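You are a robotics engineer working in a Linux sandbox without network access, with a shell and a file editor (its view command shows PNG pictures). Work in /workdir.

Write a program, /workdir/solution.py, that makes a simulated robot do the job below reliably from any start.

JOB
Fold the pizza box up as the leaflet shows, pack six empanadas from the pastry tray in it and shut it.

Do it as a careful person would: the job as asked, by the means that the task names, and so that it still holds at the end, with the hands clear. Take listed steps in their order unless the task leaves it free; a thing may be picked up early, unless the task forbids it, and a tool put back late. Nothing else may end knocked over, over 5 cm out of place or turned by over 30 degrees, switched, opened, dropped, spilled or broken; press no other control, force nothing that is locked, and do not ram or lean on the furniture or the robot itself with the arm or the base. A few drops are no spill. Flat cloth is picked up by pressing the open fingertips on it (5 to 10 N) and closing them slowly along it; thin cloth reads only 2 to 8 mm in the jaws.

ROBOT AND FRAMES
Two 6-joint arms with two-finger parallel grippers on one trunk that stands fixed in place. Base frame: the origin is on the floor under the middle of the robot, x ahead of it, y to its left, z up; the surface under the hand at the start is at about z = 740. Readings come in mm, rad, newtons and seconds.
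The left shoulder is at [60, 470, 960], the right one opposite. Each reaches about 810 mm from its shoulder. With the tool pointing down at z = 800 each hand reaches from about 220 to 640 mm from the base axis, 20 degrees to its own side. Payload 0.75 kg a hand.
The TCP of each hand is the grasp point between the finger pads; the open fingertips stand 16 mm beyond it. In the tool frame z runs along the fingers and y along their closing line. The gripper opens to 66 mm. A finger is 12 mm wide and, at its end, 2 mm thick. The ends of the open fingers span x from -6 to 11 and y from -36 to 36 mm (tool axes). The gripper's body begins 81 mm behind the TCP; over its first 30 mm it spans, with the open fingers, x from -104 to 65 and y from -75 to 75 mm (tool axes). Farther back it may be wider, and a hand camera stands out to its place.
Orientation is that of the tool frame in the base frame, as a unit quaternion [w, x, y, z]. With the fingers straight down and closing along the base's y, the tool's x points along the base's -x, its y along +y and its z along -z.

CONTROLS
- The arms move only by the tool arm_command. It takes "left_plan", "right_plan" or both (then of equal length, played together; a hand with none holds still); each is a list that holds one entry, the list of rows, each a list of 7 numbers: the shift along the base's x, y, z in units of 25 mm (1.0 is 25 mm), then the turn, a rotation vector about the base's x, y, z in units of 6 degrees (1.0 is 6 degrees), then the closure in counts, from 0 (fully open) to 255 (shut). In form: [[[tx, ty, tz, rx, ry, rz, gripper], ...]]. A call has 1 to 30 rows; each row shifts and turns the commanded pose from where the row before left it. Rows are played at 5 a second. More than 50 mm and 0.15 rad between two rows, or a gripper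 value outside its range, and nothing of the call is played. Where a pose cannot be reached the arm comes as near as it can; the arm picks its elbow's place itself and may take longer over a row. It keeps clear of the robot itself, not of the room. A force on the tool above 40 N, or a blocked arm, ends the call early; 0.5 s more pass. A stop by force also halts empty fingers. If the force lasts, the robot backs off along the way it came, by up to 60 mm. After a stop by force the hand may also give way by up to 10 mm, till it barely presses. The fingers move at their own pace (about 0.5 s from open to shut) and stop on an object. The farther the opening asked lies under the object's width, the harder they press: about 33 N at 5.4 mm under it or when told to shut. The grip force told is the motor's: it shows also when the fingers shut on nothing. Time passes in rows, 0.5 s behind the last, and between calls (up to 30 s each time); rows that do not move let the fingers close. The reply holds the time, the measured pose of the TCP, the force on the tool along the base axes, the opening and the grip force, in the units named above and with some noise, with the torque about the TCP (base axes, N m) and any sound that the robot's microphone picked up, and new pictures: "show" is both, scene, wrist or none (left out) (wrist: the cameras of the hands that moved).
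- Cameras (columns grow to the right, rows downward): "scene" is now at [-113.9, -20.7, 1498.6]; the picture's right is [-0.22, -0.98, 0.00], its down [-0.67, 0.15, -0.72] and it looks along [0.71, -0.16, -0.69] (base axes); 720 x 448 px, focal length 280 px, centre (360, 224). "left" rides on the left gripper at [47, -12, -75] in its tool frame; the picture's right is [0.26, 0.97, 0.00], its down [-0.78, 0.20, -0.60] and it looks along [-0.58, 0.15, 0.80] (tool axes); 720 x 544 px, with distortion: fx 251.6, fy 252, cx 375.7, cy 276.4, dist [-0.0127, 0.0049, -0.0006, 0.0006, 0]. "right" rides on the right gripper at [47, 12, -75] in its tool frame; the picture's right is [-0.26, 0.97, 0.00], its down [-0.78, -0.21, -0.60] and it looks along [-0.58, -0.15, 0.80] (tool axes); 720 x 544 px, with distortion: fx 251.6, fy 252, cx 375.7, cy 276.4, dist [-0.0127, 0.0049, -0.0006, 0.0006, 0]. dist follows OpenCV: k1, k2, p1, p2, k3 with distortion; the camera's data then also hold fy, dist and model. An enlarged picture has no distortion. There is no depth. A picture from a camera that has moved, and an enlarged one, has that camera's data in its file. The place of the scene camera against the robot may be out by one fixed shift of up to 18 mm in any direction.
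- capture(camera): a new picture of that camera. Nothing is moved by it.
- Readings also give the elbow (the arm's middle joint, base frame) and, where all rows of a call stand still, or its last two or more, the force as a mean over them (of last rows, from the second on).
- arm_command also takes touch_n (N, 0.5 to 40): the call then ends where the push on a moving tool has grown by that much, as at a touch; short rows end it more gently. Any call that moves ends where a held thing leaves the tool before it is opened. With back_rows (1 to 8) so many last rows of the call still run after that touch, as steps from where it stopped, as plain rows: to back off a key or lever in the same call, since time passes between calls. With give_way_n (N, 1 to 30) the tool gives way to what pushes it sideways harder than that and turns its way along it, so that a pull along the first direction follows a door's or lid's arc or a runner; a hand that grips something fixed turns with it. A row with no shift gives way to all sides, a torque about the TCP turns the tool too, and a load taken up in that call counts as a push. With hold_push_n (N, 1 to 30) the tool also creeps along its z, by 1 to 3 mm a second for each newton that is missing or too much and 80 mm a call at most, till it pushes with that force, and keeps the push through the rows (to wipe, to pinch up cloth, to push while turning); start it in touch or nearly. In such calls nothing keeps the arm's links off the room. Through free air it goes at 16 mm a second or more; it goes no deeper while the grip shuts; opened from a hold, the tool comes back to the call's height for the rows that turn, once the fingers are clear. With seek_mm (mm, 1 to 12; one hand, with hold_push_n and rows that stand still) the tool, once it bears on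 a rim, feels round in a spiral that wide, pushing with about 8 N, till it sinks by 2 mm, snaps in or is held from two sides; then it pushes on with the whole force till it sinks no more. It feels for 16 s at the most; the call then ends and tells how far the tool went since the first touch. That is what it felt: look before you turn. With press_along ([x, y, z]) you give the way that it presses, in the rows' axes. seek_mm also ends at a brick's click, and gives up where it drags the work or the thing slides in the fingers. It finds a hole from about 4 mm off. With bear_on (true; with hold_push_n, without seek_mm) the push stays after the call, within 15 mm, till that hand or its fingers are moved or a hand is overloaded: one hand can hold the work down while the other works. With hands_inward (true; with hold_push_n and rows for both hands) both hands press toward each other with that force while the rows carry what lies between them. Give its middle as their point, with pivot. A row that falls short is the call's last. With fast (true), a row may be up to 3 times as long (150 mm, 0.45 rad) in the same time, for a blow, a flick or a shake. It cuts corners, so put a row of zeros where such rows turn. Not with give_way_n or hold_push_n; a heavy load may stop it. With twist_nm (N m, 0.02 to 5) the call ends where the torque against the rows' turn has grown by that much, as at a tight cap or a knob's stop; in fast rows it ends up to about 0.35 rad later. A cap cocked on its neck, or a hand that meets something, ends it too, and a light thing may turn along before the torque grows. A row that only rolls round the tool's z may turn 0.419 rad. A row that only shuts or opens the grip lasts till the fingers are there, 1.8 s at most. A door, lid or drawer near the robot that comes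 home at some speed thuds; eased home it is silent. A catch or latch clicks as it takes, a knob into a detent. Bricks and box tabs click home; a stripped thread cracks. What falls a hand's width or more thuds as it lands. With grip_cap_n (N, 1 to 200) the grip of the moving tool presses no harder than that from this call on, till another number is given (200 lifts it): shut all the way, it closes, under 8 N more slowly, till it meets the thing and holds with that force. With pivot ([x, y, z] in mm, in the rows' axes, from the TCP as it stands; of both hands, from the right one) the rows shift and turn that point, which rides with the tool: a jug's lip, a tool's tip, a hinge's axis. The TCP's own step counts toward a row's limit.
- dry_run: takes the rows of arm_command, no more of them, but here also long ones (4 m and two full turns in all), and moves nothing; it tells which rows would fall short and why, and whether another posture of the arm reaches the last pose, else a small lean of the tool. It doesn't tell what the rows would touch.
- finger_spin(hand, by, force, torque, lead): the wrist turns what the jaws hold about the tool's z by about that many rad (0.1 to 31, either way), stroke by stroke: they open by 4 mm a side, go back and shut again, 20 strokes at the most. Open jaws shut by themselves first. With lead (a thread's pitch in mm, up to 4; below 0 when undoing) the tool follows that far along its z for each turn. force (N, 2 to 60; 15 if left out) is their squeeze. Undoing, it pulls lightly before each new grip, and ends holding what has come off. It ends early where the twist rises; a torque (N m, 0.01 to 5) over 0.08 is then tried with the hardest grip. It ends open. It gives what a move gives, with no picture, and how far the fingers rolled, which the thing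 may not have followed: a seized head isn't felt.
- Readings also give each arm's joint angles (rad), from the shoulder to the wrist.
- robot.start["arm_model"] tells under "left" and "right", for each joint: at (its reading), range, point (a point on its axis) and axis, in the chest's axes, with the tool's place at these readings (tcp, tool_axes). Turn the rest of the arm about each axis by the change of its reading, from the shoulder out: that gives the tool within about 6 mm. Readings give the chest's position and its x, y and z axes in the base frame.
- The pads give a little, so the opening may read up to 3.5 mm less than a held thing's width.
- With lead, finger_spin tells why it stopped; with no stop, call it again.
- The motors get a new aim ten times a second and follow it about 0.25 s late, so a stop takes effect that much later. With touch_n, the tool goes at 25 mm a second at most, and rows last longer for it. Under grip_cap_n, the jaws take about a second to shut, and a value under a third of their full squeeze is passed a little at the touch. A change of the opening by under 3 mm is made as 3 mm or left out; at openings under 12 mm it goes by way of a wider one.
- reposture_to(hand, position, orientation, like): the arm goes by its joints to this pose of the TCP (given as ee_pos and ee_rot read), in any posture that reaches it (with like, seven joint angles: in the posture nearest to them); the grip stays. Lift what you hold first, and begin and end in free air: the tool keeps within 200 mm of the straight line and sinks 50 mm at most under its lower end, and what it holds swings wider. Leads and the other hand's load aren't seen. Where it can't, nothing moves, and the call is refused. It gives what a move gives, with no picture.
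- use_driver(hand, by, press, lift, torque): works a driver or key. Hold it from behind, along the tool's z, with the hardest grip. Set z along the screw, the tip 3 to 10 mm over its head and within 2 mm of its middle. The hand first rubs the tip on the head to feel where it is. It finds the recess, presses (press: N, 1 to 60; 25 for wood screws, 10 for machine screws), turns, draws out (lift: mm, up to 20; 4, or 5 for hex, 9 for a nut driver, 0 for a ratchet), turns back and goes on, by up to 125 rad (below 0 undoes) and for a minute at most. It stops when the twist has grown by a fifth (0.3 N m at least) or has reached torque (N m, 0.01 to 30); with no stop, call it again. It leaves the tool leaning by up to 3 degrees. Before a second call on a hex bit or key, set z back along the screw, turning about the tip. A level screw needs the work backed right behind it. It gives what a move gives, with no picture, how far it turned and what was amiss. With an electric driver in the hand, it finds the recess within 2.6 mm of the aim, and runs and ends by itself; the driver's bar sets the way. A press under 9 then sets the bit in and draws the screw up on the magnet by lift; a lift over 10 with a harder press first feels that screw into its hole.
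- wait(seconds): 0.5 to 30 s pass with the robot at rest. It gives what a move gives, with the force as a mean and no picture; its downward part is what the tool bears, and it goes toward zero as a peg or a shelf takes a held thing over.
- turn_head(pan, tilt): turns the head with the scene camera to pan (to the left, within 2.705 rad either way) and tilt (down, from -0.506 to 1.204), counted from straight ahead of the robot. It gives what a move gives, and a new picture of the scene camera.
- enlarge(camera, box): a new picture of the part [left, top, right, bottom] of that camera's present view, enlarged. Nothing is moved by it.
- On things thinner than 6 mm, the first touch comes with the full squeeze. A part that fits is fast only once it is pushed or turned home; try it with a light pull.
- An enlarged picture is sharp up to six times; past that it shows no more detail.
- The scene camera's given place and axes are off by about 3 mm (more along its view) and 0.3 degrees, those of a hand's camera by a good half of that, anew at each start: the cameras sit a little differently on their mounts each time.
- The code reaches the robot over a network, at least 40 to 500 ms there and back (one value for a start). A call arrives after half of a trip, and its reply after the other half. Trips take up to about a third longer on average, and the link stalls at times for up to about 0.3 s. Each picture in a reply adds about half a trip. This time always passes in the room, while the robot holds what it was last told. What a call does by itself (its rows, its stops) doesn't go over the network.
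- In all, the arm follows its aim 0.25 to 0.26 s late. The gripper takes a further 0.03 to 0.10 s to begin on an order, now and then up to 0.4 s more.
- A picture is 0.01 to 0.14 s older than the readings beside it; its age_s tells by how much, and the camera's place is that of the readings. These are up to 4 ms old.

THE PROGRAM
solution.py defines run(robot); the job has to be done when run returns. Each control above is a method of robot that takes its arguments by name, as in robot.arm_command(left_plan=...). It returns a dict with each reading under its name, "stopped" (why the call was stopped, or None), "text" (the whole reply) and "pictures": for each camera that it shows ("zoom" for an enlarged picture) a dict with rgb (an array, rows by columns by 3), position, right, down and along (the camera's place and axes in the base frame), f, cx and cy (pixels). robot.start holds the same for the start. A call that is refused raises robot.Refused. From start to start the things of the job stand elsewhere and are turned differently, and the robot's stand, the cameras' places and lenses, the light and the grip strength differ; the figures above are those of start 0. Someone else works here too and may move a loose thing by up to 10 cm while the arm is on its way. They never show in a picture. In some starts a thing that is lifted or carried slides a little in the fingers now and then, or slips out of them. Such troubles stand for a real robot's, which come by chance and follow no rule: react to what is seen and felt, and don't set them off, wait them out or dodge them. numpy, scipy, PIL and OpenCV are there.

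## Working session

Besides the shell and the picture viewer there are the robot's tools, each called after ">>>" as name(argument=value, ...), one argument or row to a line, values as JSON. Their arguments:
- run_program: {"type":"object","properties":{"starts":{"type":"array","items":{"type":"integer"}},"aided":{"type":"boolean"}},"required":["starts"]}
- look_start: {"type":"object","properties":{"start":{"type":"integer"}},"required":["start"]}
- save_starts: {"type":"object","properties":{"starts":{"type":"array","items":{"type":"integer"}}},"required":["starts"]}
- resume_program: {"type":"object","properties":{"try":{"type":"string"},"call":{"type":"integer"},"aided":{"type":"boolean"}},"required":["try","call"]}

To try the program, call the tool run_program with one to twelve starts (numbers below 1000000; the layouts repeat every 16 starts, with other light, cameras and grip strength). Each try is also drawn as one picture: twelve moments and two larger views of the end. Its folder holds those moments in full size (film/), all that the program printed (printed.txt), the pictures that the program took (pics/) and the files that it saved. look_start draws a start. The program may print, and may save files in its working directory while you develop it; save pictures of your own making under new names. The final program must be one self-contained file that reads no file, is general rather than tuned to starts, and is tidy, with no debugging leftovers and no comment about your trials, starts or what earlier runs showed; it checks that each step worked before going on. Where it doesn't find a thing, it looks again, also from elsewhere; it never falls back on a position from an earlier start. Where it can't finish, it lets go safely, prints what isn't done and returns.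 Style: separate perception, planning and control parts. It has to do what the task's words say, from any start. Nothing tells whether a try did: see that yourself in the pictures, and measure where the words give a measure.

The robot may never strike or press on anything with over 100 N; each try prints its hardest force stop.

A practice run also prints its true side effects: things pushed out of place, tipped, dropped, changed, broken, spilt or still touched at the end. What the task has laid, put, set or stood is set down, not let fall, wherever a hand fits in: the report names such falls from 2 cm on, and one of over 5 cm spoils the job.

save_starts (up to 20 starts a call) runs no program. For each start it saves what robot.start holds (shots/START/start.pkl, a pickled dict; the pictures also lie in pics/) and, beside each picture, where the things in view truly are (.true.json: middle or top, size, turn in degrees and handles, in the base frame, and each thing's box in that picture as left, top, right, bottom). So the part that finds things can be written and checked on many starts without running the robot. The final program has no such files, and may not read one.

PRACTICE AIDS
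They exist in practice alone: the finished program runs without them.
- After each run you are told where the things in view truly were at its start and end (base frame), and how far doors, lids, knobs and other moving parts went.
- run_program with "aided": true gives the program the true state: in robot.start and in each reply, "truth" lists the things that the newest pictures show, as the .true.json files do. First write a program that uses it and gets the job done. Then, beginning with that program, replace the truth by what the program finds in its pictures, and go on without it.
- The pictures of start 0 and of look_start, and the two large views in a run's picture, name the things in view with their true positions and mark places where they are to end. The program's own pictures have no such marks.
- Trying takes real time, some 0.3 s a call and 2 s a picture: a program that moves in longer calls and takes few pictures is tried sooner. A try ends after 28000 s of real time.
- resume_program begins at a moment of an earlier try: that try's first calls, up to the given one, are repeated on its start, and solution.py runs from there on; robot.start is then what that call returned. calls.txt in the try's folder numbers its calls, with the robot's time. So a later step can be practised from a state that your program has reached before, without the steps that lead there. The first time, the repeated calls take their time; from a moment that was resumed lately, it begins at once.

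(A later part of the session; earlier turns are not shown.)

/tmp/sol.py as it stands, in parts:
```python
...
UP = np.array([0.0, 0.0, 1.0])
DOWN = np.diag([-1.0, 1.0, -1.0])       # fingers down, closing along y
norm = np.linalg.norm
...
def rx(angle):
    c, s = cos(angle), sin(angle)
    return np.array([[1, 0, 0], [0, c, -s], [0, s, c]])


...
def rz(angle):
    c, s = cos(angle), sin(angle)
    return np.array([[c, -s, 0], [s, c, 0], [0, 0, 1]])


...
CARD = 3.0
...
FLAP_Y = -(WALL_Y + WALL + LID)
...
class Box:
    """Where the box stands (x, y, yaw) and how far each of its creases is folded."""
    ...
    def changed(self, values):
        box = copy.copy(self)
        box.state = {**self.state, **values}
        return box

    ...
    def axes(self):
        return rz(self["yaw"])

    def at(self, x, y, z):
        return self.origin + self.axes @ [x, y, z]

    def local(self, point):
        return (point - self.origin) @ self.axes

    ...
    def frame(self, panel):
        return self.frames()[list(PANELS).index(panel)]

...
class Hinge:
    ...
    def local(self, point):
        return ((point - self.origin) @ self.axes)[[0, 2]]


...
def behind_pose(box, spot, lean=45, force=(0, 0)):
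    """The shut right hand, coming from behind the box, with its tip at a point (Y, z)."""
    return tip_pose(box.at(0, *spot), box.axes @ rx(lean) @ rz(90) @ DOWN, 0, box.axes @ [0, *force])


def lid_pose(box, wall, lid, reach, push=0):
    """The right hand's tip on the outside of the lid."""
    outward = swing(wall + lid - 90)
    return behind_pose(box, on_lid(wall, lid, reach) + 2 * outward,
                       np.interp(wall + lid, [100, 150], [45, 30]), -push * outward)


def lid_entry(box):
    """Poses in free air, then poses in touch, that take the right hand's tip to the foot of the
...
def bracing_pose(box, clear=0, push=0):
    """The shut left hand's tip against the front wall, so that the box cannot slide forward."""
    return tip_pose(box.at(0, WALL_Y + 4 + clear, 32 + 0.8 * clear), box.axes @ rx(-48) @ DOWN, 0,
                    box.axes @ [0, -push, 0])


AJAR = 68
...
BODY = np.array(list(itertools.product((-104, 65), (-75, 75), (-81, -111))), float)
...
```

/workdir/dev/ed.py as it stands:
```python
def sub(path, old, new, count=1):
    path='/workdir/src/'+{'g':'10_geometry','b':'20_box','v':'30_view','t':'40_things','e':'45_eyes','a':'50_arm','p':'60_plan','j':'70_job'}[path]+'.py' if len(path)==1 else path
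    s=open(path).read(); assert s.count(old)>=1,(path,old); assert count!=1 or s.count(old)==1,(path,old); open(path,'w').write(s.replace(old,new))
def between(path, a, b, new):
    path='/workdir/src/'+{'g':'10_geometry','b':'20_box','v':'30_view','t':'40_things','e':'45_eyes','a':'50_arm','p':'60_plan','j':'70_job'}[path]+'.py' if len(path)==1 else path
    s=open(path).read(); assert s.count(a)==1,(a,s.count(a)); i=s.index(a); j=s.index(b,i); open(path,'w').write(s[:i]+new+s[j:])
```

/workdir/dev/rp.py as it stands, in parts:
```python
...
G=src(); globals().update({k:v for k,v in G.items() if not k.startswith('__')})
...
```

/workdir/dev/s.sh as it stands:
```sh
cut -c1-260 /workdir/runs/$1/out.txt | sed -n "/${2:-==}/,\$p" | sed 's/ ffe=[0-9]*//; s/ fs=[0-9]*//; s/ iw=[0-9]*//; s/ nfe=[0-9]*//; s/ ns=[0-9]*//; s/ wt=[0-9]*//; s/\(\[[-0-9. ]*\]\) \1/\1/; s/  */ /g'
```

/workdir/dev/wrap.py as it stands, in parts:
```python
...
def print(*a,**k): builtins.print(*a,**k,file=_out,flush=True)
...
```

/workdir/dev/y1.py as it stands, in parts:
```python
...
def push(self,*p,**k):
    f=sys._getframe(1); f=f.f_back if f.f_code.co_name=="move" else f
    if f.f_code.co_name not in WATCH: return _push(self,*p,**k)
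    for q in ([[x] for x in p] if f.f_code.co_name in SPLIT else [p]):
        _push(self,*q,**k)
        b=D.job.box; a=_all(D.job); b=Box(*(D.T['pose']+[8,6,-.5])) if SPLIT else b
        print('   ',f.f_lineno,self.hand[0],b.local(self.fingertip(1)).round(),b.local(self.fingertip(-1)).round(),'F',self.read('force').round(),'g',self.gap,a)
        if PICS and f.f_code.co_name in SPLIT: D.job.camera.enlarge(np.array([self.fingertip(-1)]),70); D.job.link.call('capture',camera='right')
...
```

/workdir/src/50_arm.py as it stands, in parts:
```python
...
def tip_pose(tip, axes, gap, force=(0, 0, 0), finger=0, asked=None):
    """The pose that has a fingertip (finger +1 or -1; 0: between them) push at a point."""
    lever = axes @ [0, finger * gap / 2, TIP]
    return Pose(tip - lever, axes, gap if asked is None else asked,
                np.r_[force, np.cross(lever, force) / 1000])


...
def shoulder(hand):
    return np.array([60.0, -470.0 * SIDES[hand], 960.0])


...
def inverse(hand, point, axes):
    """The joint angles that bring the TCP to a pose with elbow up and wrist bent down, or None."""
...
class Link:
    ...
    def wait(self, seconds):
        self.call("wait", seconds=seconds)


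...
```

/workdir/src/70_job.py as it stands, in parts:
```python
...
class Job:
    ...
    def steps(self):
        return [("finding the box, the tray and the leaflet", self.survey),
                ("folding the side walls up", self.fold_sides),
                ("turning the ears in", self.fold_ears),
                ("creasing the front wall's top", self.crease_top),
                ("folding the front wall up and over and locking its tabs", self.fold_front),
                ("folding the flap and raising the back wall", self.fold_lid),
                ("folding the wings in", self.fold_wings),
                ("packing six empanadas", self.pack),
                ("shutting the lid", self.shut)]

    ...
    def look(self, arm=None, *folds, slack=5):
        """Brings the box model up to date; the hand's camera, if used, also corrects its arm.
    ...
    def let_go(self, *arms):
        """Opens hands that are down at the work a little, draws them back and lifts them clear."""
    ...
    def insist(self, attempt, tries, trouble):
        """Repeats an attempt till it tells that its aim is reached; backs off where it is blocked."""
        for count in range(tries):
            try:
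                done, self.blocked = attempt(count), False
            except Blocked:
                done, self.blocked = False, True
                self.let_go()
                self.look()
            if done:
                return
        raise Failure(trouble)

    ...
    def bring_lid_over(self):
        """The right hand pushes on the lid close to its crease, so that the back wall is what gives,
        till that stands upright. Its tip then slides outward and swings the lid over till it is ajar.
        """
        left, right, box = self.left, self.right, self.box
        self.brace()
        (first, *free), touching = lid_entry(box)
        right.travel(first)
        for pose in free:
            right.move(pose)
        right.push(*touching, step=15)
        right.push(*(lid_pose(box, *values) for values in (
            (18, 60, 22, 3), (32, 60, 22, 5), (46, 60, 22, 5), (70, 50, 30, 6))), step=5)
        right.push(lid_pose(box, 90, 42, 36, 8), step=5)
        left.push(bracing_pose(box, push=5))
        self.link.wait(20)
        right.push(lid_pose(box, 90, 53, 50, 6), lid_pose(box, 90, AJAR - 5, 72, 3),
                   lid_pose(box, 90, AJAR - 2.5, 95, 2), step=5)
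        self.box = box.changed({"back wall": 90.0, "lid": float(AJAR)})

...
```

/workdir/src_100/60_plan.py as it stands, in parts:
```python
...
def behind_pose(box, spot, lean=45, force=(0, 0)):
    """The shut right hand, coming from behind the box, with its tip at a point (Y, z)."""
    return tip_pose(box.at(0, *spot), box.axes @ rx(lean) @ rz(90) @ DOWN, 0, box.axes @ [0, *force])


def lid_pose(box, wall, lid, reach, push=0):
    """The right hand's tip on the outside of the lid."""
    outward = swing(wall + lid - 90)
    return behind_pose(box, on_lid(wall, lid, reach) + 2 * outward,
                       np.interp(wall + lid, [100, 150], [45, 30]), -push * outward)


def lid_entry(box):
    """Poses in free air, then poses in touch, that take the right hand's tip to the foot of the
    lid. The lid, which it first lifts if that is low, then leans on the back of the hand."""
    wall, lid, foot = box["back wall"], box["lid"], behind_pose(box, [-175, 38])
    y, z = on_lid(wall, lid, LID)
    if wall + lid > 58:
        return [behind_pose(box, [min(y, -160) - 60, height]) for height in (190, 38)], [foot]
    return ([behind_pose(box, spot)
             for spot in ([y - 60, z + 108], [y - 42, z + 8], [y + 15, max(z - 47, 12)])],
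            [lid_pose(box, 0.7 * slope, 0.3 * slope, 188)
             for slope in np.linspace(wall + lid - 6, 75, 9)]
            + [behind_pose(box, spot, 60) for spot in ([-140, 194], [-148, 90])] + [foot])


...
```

View /workdir/v/s.png

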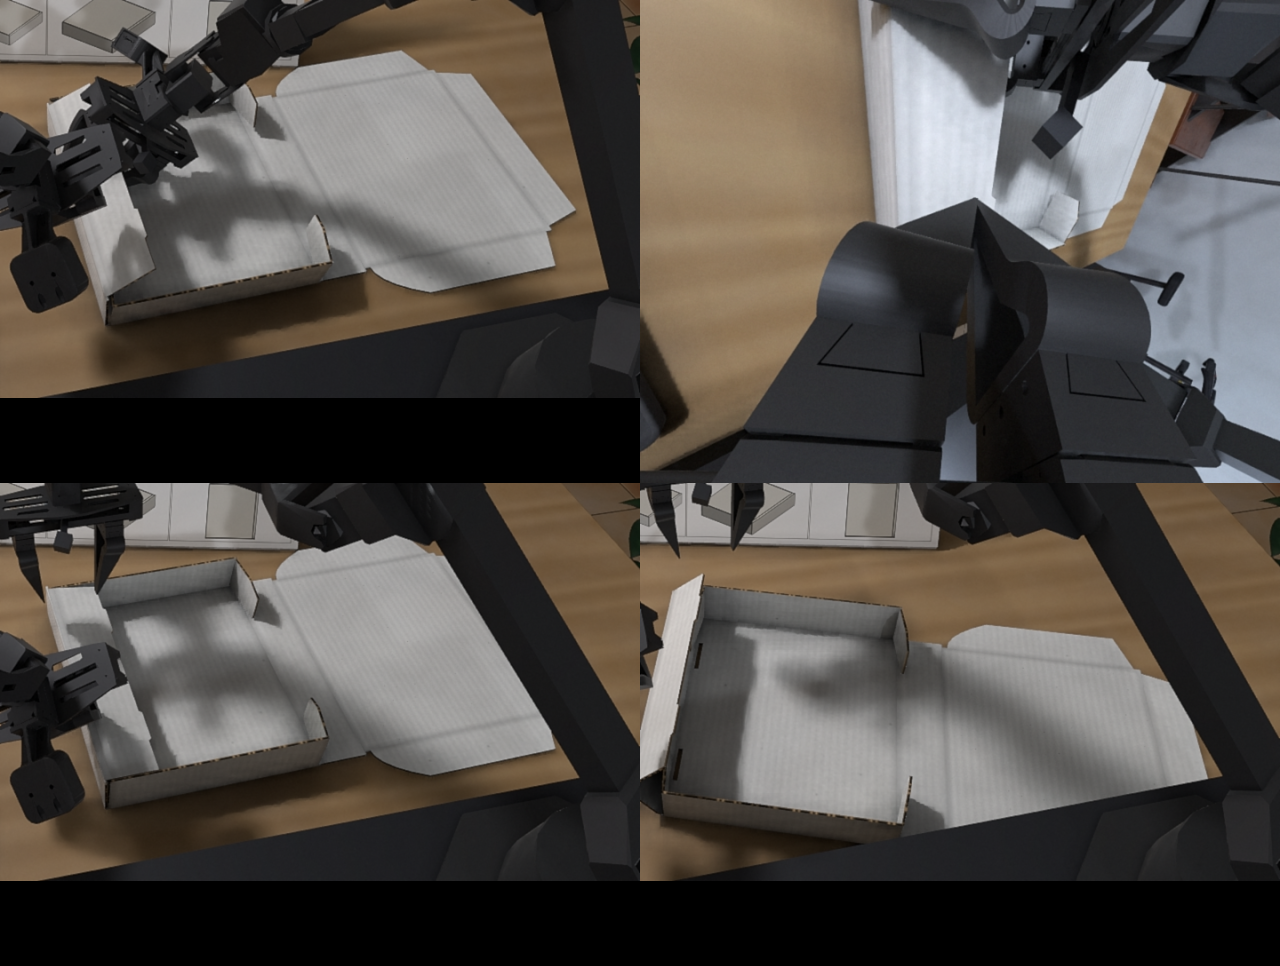

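```bash
cd /workdir && python3 - <<'EOF'
import sys; sys.path.insert(0,'dev')
from ed import *
sub('j','''                self.let_go()
                self.look()
            if done:''','''                self.let_go()
                with suppress(Failure):
                    self.look()
            if done:''')
EOF
for s in 49 50 51 52 53 54 60 61 63; do echo "== $s"; bash dev/s.sh 100_start$s '^CK4' | grep -E 'holding|lifted|CK[5678]|over|tucked' | grep -v hover | sed -E 's/\[[^]]*\]//; s/call.*real [0-9]+//; s/(ffe|nfe|fw)=(88|89|90|91|92) //g' | tr '\n' ';' | cut -c1-700; echo; done
```

```text
== 49
 holding fbe=81 f=56 l=51 nbe=80 ; lifted (62,) fbe=81 f=58 l=20 nbe=80 ; holding fbe=81 fw=40 f=40 l=19 nbe=80 ; holding fbe=81 fw=22 f=40 l=20 nbe=80 nw=41 ;CK5  bw=-1 fbe=81 fw=22 f=50 l=20 nbe=80 nw=22 ; holding fbe=81 fw=95 f=43 l=51 nbe=80 nw=98 ; lifted (62,) fbe=81 fw=95 f=50 l=20 nbe=80 nw=98 ;CK6  bw=-2 fbe=81 fw=95 f=50 l=19 nbe=80 nw=98 ;CK7  fbe=81 fw=95 f=50 l=19 nbe=80 nw=98 ; over bw=48 fbe=81 fw=103 f=51 l=109 nbe=163 nw=104 ; over bw=54 fbe=156 fw=95 f=51 l=104 nbe=152 nw=100 ;CK8  bw=44 fbe=156 fw=100 f=51 l=67 nbe=104 nw=98 ;

== 50
 stop#544 held fold_over:1614; holding fbe=86 f=58 l=22 nbe=82 ; lifted (62,) fbe=86 f=59 l=6 nbe=82 ; holding fbe=86 fw=37 f=36 l=7 nbe=82 ; holding fbe=86 fw=19 f=46 l=7 nbe=82 nw=42 ;CK5  bw=13 fbe=87 fw=19 f=49 l=7 nbe=83 nw=24 ; holding bw=10 fbe=86 fw=102 f=43 l=18 nbe=82 nw=96 ; lifted (62,) bw=10 fbe=86 fw=102 f=49 l=4 nbe=82 nw=96 ;CK6  bw=14 fbe=87 fw=102 f=49 l=4 nbe=83 nw=96 ;CK7  bw=14 fbe=87 fw=102 f=49 l=4 nbe=82 nw=96 ; over bw=91 fbe=105 fw=102 f=50 l=69 nbe=105 nw=96 ; tucked bw=88 fbe=92 fw=102 f=86 l=94 nbe=92 nw=96 ;CK8  bw=88 fbe=92 fw=102 f=86 l=94 nbe=92 nw=96 ;

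== 51
 holding fbe=82 f=57 l=41 nbe=81 ; lifted (62,) fbe=82 f=59 l=15 nbe=81 ; holding fbe=82 fw=38 f=36 l=16 nbe=81 ; holding fbe=82 fw=20 f=40 l=16 nbe=81 nw=40 ;CK5  bw=5 fbe=82 fw=20 f=51 l=16 nbe=81 nw=21 ; stop#740 held fold_over:1614; holding bw=4 fbe=82 fw=96 f=49 l=39 nbe=81 nw=100 ; lifted (62,) bw=4 fbe=82 fw=96 f=51 l=14 nbe=81 nw=100 ;CK6  bw=7 fbe=82 fw=96 f=51 l=14 nbe=82 nw=99 ;CK7  bw=7 fbe=82 fw=96 f=51 l=14 nbe=82 nw=99 ; over bw=90 fbe=90 fw=96 f=52 l=70 nbe=90 nw=99 ; tucked bw=90 fbe=90 fw=96 f=88 l=92 nbe=90 nw=99 ;CK8  bw=89 fbe=90 fw=96 f=88 l=92 nbe=90 nw=99 ;

== 52
 holding fbe=83 f=60 l=35 nbe=82 ; lifted (62,) fbe=83 f=62 l=12 nbe=82 ; holding fbe=83 fw=39 f=35 l=14 nbe=82 ; holding fbe=83 fw=20 f=36 l=13 nbe=82 nw=41 ;CK5  bw=6 fbe=83 fw=20 f=51 l=13 nbe=82 nw=22 ; holding bw=5 fbe=83 fw=96 f=50 l=30 nbe=82 nw=96 ; lifted (62,) bw=5 fbe=83 fw=96 f=53 l=8 nbe=82 nw=96 ;CK6  bw=9 fbe=84 fw=96 f=53 l=7 nbe=83 nw=96 ;CK7  bw=9 fbe=80 fw=96 f=53 l=7 nbe=83 nw=96 ; over bw=90 fbe=91 fw=96 f=53 l=66 nbe=91 nw=96 ; tucked bw=88 fbe=91 fw=96 f=86 l=94 nbe=91 nw=96 ;CK8  bw=88 fbe=91 fw=96 f=86 l=94 nbe=91 nw=95 ;

== 53
 holding fbe=82 f=56 l=44 nbe=81 ; lifted (62,) fbe=82 f=59 l=16 nbe=81 ; holding fbe=82 fw=42 f=38 l=18 nbe=81 ; holding fbe=82 fw=24 f=43 l=19 nbe=81 nw=40 ;CK5  bw=3 fbe=82 fw=24 f=50 l=18 nbe=81 nw=22 ; holding bw=2 fbe=82 fw=97 f=47 l=39 nbe=81 nw=96 ; lifted (62,) bw=2 fbe=82 fw=97 f=50 l=12 nbe=81 nw=96 ;CK6  bw=6 fbe=83 fw=97 f=50 l=12 nbe=82 nw=96 ;CK7  bw=6 fbe=83 fw=97 f=50 l=12 nbe=82 nw=96 ; over bw=90 fbe=89 fw=97 f=50 l=67 nbe=89 nw=96 ; tucked bw=88 fbe=90 fw=97 f=86 l=94 nbe=90 nw=96 ;CK8  bw=88 fbe=90 fw=97 f=86 l=94 nbe=90 nw=96 ;

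== 54
 stop#574 held fold_over:1614; holding fbe=81 f=56 l=39 nbe=81 ; lifted (62,) fbe=81 f=58 l=13 nbe=81 ; holding fbe=81 fw=44 f=42 l=15 nbe=81 ; holding fbe=81 fw=23 f=37 l=15 nbe=81 nw=38 ;CK5  bw=4 fbe=82 fw=23 f=49 l=15 nbe=82 nw=20 ; holding bw=4 fbe=82 fw=94 f=48 l=38 nbe=82 nw=98 ; lifted (62,) bw=4 fbe=82 fw=94 f=50 l=13 nbe=82 nw=98 ;CK6  bw=6 fbe=82 fw=94 f=50 l=13 nbe=82 nw=98 ;CK7  bw=6 fbe=82 fw=94 f=50 l=13 nbe=82 nw=98 ; over bw=90 fbe=89 fw=94 f=50 l=67 nbe=89 nw=98 ; tucked bw=88 fbe=89 fw=94 f=86 l=94 nbe=90 nw=98 ;CK8  bw=88 fbe=89 fw=94 f=86 l=94 nbe=90 nw=98 ;

== 60
 holding fbe=84 f=55 l=38 nbe=82 ; lifted (62,) fbe=84 f=57 l=14 nbe=82 ; holding fbe=84 fw=40 f=43 l=15 nbe=82 ; holding fbe=84 fw=25 f=42 l=18 nbe=82 nw=39 ;CK5  bw=6 fbe=84 fw=25 f=48 l=14 nbe=82 nw=20 ; holding bw=5 fbe=84 fw=99 f=44 l=35 nbe=82 nw=98 ; lifted (62,) bw=5 fbe=84 fw=99 f=48 l=10 nbe=82 nw=98 ;CK6  bw=7 fbe=84 fw=99 f=48 l=10 nbe=82 nw=98 ;CK7  bw=7 fbe=84 fw=99 f=48 l=10 nbe=82 nw=98 ; over bw=91 fbe=92 fw=99 f=49 l=68 nbe=92 nw=97 ; tucked bw=90 fbe=90 fw=99 f=88 l=92 nbe=90 nw=97 ;CK8  bw=89 fbe=90 fw=99 f=88 l=92 nbe=90 nw=97 ;

== 61
 holding fbe=84 f=58 l=31 nbe=81 ; lifted (62,) fbe=84 f=59 l=11 nbe=81 ; holding fbe=84 fw=36 f=41 l=12 nbe=81 ; holding fbe=84 fw=22 f=36 l=12 nbe=81 nw=40 ;CK5  bw=10 fbe=85 fw=22 f=47 l=11 nbe=83 nw=21 ; holding bw=7 fbe=85 fw=98 f=47 l=27 nbe=82 nw=98 ; lifted (62,) bw=7 fbe=85 fw=98 f=49 l=6 nbe=82 nw=98 ;CK6  bw=11 fbe=85 fw=98 f=49 l=6 nbe=83 nw=98 ;CK7  bw=11 fbe=85 fw=98 f=49 l=6 nbe=82 nw=98 ; over bw=91 fbe=99 fw=98 f=49 l=66 nbe=99 nw=98 ; tucked bw=88 fbe=92 fw=98 f=86 l=94 nbe=89 nw=98 ;CK8  bw=88 fbe=92 fw=98 f=86 l=94 nbe=89 nw=98 ;

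== 63
 holding fbe=84 f=50 l=43 nbe=82 ; lifted (62,) fbe=84 f=53 l=15 nbe=82 ; holding fbe=84 fw=40 f=43 l=16 nbe=82 ; holding fbe=84 fw=24 f=43 l=17 nbe=82 nw=40 ;CK5  bw=2 fbe=84 fw=23 f=44 l=17 nbe=82 nw=24 ; holding bw=2 fbe=84 fw=95 f=40 l=40 nbe=82 nw=96 ; lifted (62,) bw=2 fbe=84 fw=95 f=44 l=12 nbe=82 nw=96 ;CK6  bw=5 fbe=85 fw=95 f=44 l=12 nbe=82 nw=96 ;CK7  bw=5 fbe=84 fw=95 f=44 l=12 nbe=82 nw=96 ; over bw=90 fbe=89 fw=95 f=45 l=68 nbe=89 nw=95 ; tucked bw=88 fbe=90 fw=95 f=86 l=94 nbe=89 nw=95 ;CK8  bw=88 fbe=90 fw=95 f=86 l=94 nbe=89 nw=95 ;
```

```bash
cd /workdir/dev && cat > ik9.py <<'EOF'
from rp import *
def fp(box,x,wall,lid,flap):
    turn, shift = box.changed({"back wall": wall,'lid':lid,'flap':flap}).frame("flap")
    return tip_pose(turn @ [x, FLAP_Y - 17, CARD / 2] + shift, turn @ rx(90) @ DOWN, 0)
for by in (-215,-230):
  box=Box(405,by,0)
  for x in (0,-50):
    for wall,lid,flap in ((0,0,56),(0,0,45),(40,22,56),(50,30,50),(50,30,35),(55,35,35),(55,35,25)):
        p=fp(box,x,wall,lid,flap); G['HIGHEST'][4]=3.; q=inverse('right',p.point,p.axes)
        print(by,x,wall,lid,flap,p.point,None if q is None else np.degrees(q))
  for spot in ((-80,35),(-60,35),(-80,20),(-80,5)):
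    for lean in (33,40,45):
        p=tip_pose(box.at(*spot,3),box.axes@rz(22)@rx(-lean)@DOWN,0,-26*UP); q=inverse('left',p.point,p.axes)
        w=p.point-199.7*p.axes[:,2]-shoulder('left')
        body=box.local(p.point+BODY@p.axes.T)
        print('L',by,spot,lean,round(norm(w)),None if q is None else np.degrees(q),body[np.argsort(body[:,2])[:2]].round().tolist())
EOF
python3 ik9.py
```

```text
-215 0 0 0 56 [ 405.  -607.5  768.9] [-35.8  37.5 101.8  29.9  65.5 -54.5]
-215 0 0 0 45 [ 405.  -612.3  764.8] [-39.4  44.1  95.4  34.3  75.8 -58.8]
-215 0 40 22 56 [ 405.  -448.9  990.5] [ 18.4   3.4 103.9 -26.7  83.1  24.1]
-215 0 50 30 50 [ 405.  -374.1 1014.4] [ 33.   12.   92.2 -33.   98.7  34.7]
-215 0 50 30 35 [ 405.  -381.3 1019. ] [ 26.6   6.   94.  -22.2  91.7  28.3]
-215 0 55 35 35 [ 405.  -335.9 1022. ] [ 35.8  13.9  86.  -28.3 101.   35.5]
-215 0 55 35 25 [ 405.  -340.9 1024.9] [ 31.7   9.5  88.2 -21.2  95.7  32.1]
-215 -50 0 0 56 [ 355.  -607.5  768.9] [-40.2  32.9 111.8  28.9  62.  -60.1]
-215 -50 0 0 45 [ 355.  -612.3  764.8] [-43.9  39.8 105.4  32.3  72.5 -64.4]
-215 -50 40 22 56 [ 355.  -448.9  990.5] [ 21.3  -5.1 114.  -26.2  82.8  27.3]
-215 -50 50 30 50 [ 355.  -374.1 1014.4] [ 37.2   4.6 102.2 -31.2  98.7  39.6]
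-215 -50 50 30 35 [ 355.  -381.3 1019. ] [ 30.4  -2.1 104.  -21.4  91.3  32.4]
-215 -50 55 35 35 [ 355.  -335.9 1022. ] [ 40.1   6.5  96.2 -26.5 100.4  40.7]
-215 -50 55 35 25 [ 355.  -340.9 1024.9] [ 35.9   1.8  98.3 -20.1  95.   36.8]
L -215 (-80, 35) 33 586 [67.8 67.6 41.   0.2 38.5 89.7] [[-27.0, 181.0, 44.0], [-184.0, 118.0, 44.0]]
L -215 (-80, 35) 40 566 [67.8 63.2 53.2  0.4 23.6 89.5] [[-28.0, 185.0, 29.0], [-185.0, 122.0, 29.0]]
L -215 (-80, 35) 45 553 [67.8 61.6 59.4  0.7 14.  89.2] [[-29.0, 187.0, 19.0], [-186.0, 123.0, 19.0]]
L -215 (-60, 35) 33 593 None [[-7.0, 181.0, 44.0], [-164.0, 118.0, 44.0]]
L -215 (-60, 35) 40 574 [65.9 65.3 48.8  3.1 25.9 85.6] [[-8.0, 185.0, 29.0], [-165.0, 122.0, 29.0]]
L -215 (-60, 35) 45 561 [65.9 63.4 55.6  5.5 16.1 83.2] [[-9.0, 187.0, 19.0], [-166.0, 123.0, 19.0]]
L -215 (-80, 20) 33 599 None [[-27.0, 166.0, 44.0], [-184.0, 103.0, 44.0]]
L -215 (-80, 20) 40 580 [68.3 67.1 45.1 -0.5 27.8 90.7] [[-28.0, 170.0, 29.0], [-185.0, 107.0, 29.0]]
L -215 (-80, 20) 45 567 [68.3 64.9 52.5 -0.8 17.6 91. ] [[-29.0, 172.0, 19.0], [-186.0, 108.0, 19.0]]
L -215 (-80, 5) 33 613 None [[-27.0, 151.0, 44.0], [-184.0, 88.0, 44.0]]
L -215 (-80, 5) 40 593 None [[-28.0, 155.0, 29.0], [-185.0, 92.0, 29.0]]
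L -215 (-80, 5) 45 581 None [[-29.0, 157.0, 19.0], [-186.0, 93.0, 19.0]]
-230 0 0 0 56 [ 405.  -622.5  768.9] [-37.4  38.6  99.4  28.8  67.1 -54.8]
-230 0 0 0 45 [ 405.  -627.3  764.8] [-40.9  45.3  92.6  33.2  77.6 -58.7]
-230 0 40 22 56 [ 405.  -463.9  990.5] [ 16.1   2.6 104.9 -27.1  81.9  22.3]
-230 0 50 30 50 [ 405.  -389.1 1014.4] [ 31.2  10.5  94.3 -33.6  97.3  33.6]
-230 0 50 30 35 [ 405.  -396.3 1019. ] [ 24.6   4.8  95.6 -22.6  90.6  26.6]
-230 0 55 35 35 [ 405.  -350.9 1022. ] [ 34.1  12.2  88.3 -28.8  99.6  34.4]
-230 0 55 35 25 [ 405.  -355.9 1024.9] [ 29.9   8.1  90.1 -21.6  94.5  30.6]
-230 -50 0 0 56 [ 355.  -622.5  768.9] [-41.8  34.  109.4  27.7  63.7 -60.3]
-230 -50 0 0 45 [ 355.  -627.3  764.8] [-45.3  41.  102.6  31.1  74.3 -64.3]
-230 -50 40 22 56 [ 355.  -463.9  990.5] [ 18.7  -6.  115.  -26.7  81.6  25.2]
-230 -50 50 30 50 [ 355.  -389.1 1014.4] [ 35.4   3.  104.3 -31.9  97.3  38.3]
-230 -50 50 30 35 [ 355.  -396.3 1019. ] [ 28.2  -3.5 105.6 -21.9  90.3  30.5]
-230 -50 55 35 35 [ 355.  -350.9 1022. ] [ 38.4   4.8  98.4 -27.1  99.2  39.4]
-230 -50 55 35 25 [ 355.  -355.9 1024.9] [ 33.9   0.2 100.2 -20.6  94.   35.1]
L -230 (-80, 35) 33 599 None [[-27.0, 181.0, 44.0], [-184.0, 118.0, 44.0]]
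L -230 (-80, 35) 40 580 [68.3 67.1 45.1 -0.5 27.8 90.7] [[-28.0, 185.0, 29.0], [-185.0, 122.0, 29.0]]
L -230 (-80, 35) 45 567 [68.3 64.9 52.5 -0.8 17.6 91. ] [[-29.0, 187.0, 19.0], [-186.0, 123.0, 19.0]]
L -230 (-60, 35) 33 607 None [[-7.0, 181.0, 44.0], [-164.0, 118.0, 44.0]]
L -230 (-60, 35) 40 587 None [[-8.0, 185.0, 29.0], [-165.0, 122.0, 29.0]]
L -230 (-60, 35) 45 575 [66.5 66.9 48.2  3.2 19.9 86. ] [[-9.0, 187.0, 19.0], [-166.0, 123.0, 19.0]]
L -230 (-80, 20) 33 613 None [[-27.0, 166.0, 44.0], [-184.0, 103.0, 44.0]]
L -230 (-80, 20) 40 593 None [[-28.0, 170.0, 29.0], [-185.0, 107.0, 29.0]]
L -230 (-80, 20) 45 581 None [[-29.0, 172.0, 19.0], [-186.0, 108.0, 19.0]]
L -230 (-80, 5) 33 627 None [[-27.0, 151.0, 44.0], [-184.0, 88.0, 44.0]]
L -230 (-80, 5) 40 607 None [[-28.0, 155.0, 29.0], [-185.0, 92.0, 29.0]]
L -230 (-80, 5) 45 595 None [[-29.0, 157.0, 19.0], [-186.0, 93.0, 19.0]]
```

```bash
cd /workdir && cat dev/y1.py && python3 - <<'EOF'
import sys; sys.path.insert(0,'dev')
from ed import *
sub('p','box.axes @ rx(lean) @ rz(90) @ DOWN, 0, box.axes @ [0, *force])','box.axes @ rx(lean) @ DOWN, 0, box.axes @ [0, *force])')
sub('p','np.interp(wall + lid, [100, 150], [45, 30])','np.interp(wall + lid, [80, 110], [45, 30])')
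sub('p','behind_pose(box, [-175, 38])','behind_pose(box, [-175, 30])')
sub('p','for height in (190, 38)]','for height in (190, 30)]')
between('j','''        right.push(*(lid_pose(box, *values) for values in (''','''        self.box = box.changed({"back wall": 90.0, "lid": float(AJAR)})''','''        for y, z, lean, push in ((-160, 30, 42, 3), (-152, 30, 38, 6), (-144, 30, 34, 8), (-135, 32, 32, 9), (-125, 35, 30, 10), (-115, 39, 30, 12)):
            right.push(behind_pose(box, [y, z], lean, (push, 0)), step=5)
        left.push(bracing_pose(box, push=8))
        self.link.wait(20)
        for values in ((90, 10, 2, 11), (90, 35, 16, 9), (90, 45, 36, 7), (90, 53, 50, 6), (90, AJAR - 5, 72, 3), (90, AJAR - 2.5, 95, 2)):
            right.push(lid_pose(box, *values), step=5)
''')
EOF
sed -n '/def bring_lid_over/,/def tuck_and/p' src/70_job.py
cd dev && python3 - <<'EOF'
from rp import *
box=Box(405,-215,0).changed({'back wall':5,'lid':12})
a,b=lid_entry(box)
P=a+b+[behind_pose(box,[y,z],l) for y,z,l in ((-160,30,42),(-115,39,30))]+[lid_pose(box,90,l,r) for l,r in ((35,16),(66,95),(90,150),(50,150))]
for p in P:
    q=inverse('right',p.point,p.axes); print(p.point,None if q is None else np.degrees(q).round(),(p.point+BODY@p.axes.T)[:,2].min().round())
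EOF
cd .. && bash dev/build.sh dev 8 /workdir/runs/100_start49/ck7.pkl dev/y1.py
```

```text
_push=Arm.push
def push(self,*p,**k):
    f=sys._getframe(1); f=f.f_back if f.f_code.co_name=="move" else f
    if f.f_code.co_name not in WATCH: return _push(self,*p,**k)
    for q in ([[x] for x in p] if f.f_code.co_name in SPLIT else [p]):
        _push(self,*q,**k)
        b=D.job.box; a=_all(D.job); b=Box(*(D.T['pose']+[8,6,-.5])) if SPLIT else b
        print('   ',f.f_lineno,self.hand[0],b.local(self.fingertip(1)).round(),b.local(self.fingertip(-1)).round(),'F',self.read('force').round(),'g',self.gap,a)
        if PICS and f.f_code.co_name in SPLIT: D.job.camera.enlarge(np.array([self.fingertip(-1)]),70); D.job.link.call('capture',camera='right')
Arm.push=push
WATCH=('raise_front','lift_lid','fork_wing','bring_lid_over','tuck_and_press'); SPLIT=(); PICS=False
    def bring_lid_over(self):
        """The right hand pushes on the lid close to its crease, so that the back wall is what gives,
        till that stands upright. Its tip then slides outward and swings the lid over till it is ajar.
        """
        left, right, box = self.left, self.right, self.box
        self.brace()
        (first, *free), touching = lid_entry(box)
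        right.travel(first)
        for pose in free:
            right.move(pose)
        right.push(*touching, step=15)
        for y, z, lean, push in ((-160, 30, 42, 3), (-152, 30, 38, 6), (-144, 30, 34, 8), (-135, 32, 32, 9), (-125, 35, 30, 10), (-115, 39, 30, 12)):
            right.push(behind_pose(box, [y, z], lean, (push, 0)), step=5)
        left.push(bracing_pose(box, push=8))
        self.link.wait(20)
        for values in ((90, 10, 2, 11), (90, 35, 16, 9), (90, 45, 36, 7), (90, 53, 50, 6), (90, AJAR - 5, 72, 3), (90, AJAR - 2.5, 95, 2)):
            right.push(lid_pose(box, *values), step=5)
        self.box = box.changed({"back wall": 90.0, "lid": float(AJAR)})

    def tuck_and_press(self):
[ 405.  -650.8  927.4] [-43.  29.  85.  32.  98. -48.] 932.0
[ 405.  -632.8  827.4] [-41.  38.  92.  32.  84. -55.] 832.0
[ 405.  -575.8  772.4] [-36.  40. 102.  37.  72. -58.] 777.0
[ 405.  -571.7  793.3] [-35.  37. 103.  37.  74. -57.] 798.0
[ 405.  -564.3  823.5] [-34.  32. 104.  37.  76. -54.] 828.0
[ 405.  -553.   852.4] [-33.  28. 105.  37.  78. -51.] 857.0
[ 405.  -537.9  879.5] [-31.  23. 107.  38.  80. -48.] 884.0
[ 405.  -519.4  904.3] [-29.  19. 108.  39.  82. -45.] 909.0
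[ 405.  -497.8  926.4] [-26.  15. 109.  40.  82. -41.] 931.0
[ 405.  -473.5  945.5] [-23.  11. 110.  41.  82. -37.] 950.0
[ 405.  -446.9  961.1] [-19.   8. 111.  43.  82. -33.] 965.0
[ 405.  -418.5  973. ] [-15.   6. 111.  44.  80. -29.] 977.0
[ 405.  -368.9  942. ] [-12.  13. 118.  60.  79. -41.] 918.0
[ 405.  -376.9  838. ] [-13.  29. 120.  63.  71. -57.] 814.0
[ 405.  -401.3  781.3] [-12.  31. 120.  56.  57. -55.] 786.0
[ 405.  -385.7  781.9] [ -8.  30. 121.  56.  53. -52.] 792.0
[ 405.  -338.   792.9] [  5.  23. 121.  47.  43. -32.] 826.0
[ 405.  -327.1  818.9] [  7.  20. 121.  45.  45. -27.] 852.0
[ 405.  -248.6  845.1] [ 19.  18. 116.  43.  44. -12.] 878.0
[ 405.  -184.6  806.7] [ 28.  27. 111.  47.  37.  -9.] 839.0
[ 405.  -221.   902.6] [ 23.  13. 110.  37.  50.   1.] 935.0
```

>>> resume_program(
  try="100_start49",
  call=1242,
  aided=true,
)

```text
start 49: the program ran to its end; ended at 3207 s after 235 calls; force stops 2, the hardest at 49 N; side effects: none; picture: runs/102_start49/film.png
truly, at the start (base frame, mm): pizza box middle [456.0, -303.0, 741.0], turned -180.0 degrees; empanada middle [372.0, 192.0, 758.0], turned 6.0 degrees; pizza box inside top [456.0, -304.0, 743.0], turned -180.0 degrees; empanada middle [377.0, 109.0, 758.0], turned 2.0 degrees; empanada middle [498.0, 33.0, 758.0], turned 1.0 degrees; empanada middle [488.0, 199.0, 758.0], turned 0.0 degrees; empanada middle [493.0, 116.0, 758.0], turned 7.0 degrees; empanada middle [382.0, 26.0, 758.0], turned 8.0 degrees; pizza box front wall middle [455.0, -166.0, 741.0], turned to -0.0 degrees (shut 90.0, open 0.0); pizza box left side middle [607.0, -303.0, 741.0], turned to 0.0 degrees (shut 90.0, open 0.0); pizza box back wall middle [456.0, -439.0, 741.0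], turned to -0.0 degrees (shut 90.0, open 0.0); pizza box wall top middle [455.0, -139.0, 741.0], turned to -0.0 degrees (shut 90.0, open 0.0); pizza box right side middle [304.0, -303.0, 741.0], turned to 0.0 degrees (shut 90.0, open 0.0); pizza box inner wall middle [455.0, -111.0, 741.0], turned to 0.0 degrees (shut 90.0, open 0.0); pizza box left front ear middle [606.0, -165.0, 741.0], turned to 0.0 degrees (shut 90.0, open 0.0); pizza box left back ear middle [607.0, -438.0, 741.0], turned to 0.0 degrees (shut 90.0, open 0.0)
truly, at the end (base frame, mm): pizza box middle [431.0, -260.0, 741.0], turned -175.0 degrees; empanada middle [383.0, -249.0, 757.0], turned 6.0 degrees; empanada middle [479.0, -179.0, 757.0], turned 6.0 degrees; empanada middle [371.0, -186.0, 757.0], turned 3.0 degrees; pizza box right back ear middle [340.0, -375.0, 766.0], turned to 91.2 degrees (shut 90.0, open 0.0); pizza box back wall middle [440.0, -373.0, 766.0], turned to 85.4 degrees (shut 90.0, open 0.0)
truly, parts that move: pizza box front wall turns from 90 (shut) to 0 (open) degrees: -0 at the start, -0.1 to 91.5 on the way, 89.4 at the end; pizza box left side turns from 90 (shut) to 0 (open) degrees: 0 at the start, 0 to 142.4 on the way, 89.1 at the end; pizza box back wall turns from 90 (shut) to 0 (open) degrees: -0 at the start, -3.6 to 91.5 on the way, 85.4 at the end; pizza box wall top turns from 90 (shut) to 0 (open) degrees: -0 at the start, -0 to 110.4 on the way, 84.7 at the end; pizza box right side turns from 90 (shut) to 0 (open) degrees: 0 at the start, 0 to 145.1 on the way, 89.1 at the end; pizza box inner wall turns from 90 (shut) to 0 (open) degrees: 0 at the start, -1.2 to 109.1 on the way, 94.5 at the end; pizza box left front ear turns from 90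 (shut) to 0 (open) degrees: 0 at the start, -17.7 to 141.7 on the way, 89.6 at the end; pizza box left back ear turns from 90 (shut) to 0 (open) degrees: 0 at the start, -17.7 to 139.9 on the way, 91.1 at the end
```

```bash
cd /workdir && bash dev/s.sh 101_start49 '^==' | sed -E 's/(ffe|nfe)=[0-9]+ //g; s/ g 0\.[0-9]//; s/\] \[[^]]*\] F/] F/' | cut -c1-170
```

```text
cut: /workdir/runs/101_start49/out.txt: No such file or directory
```

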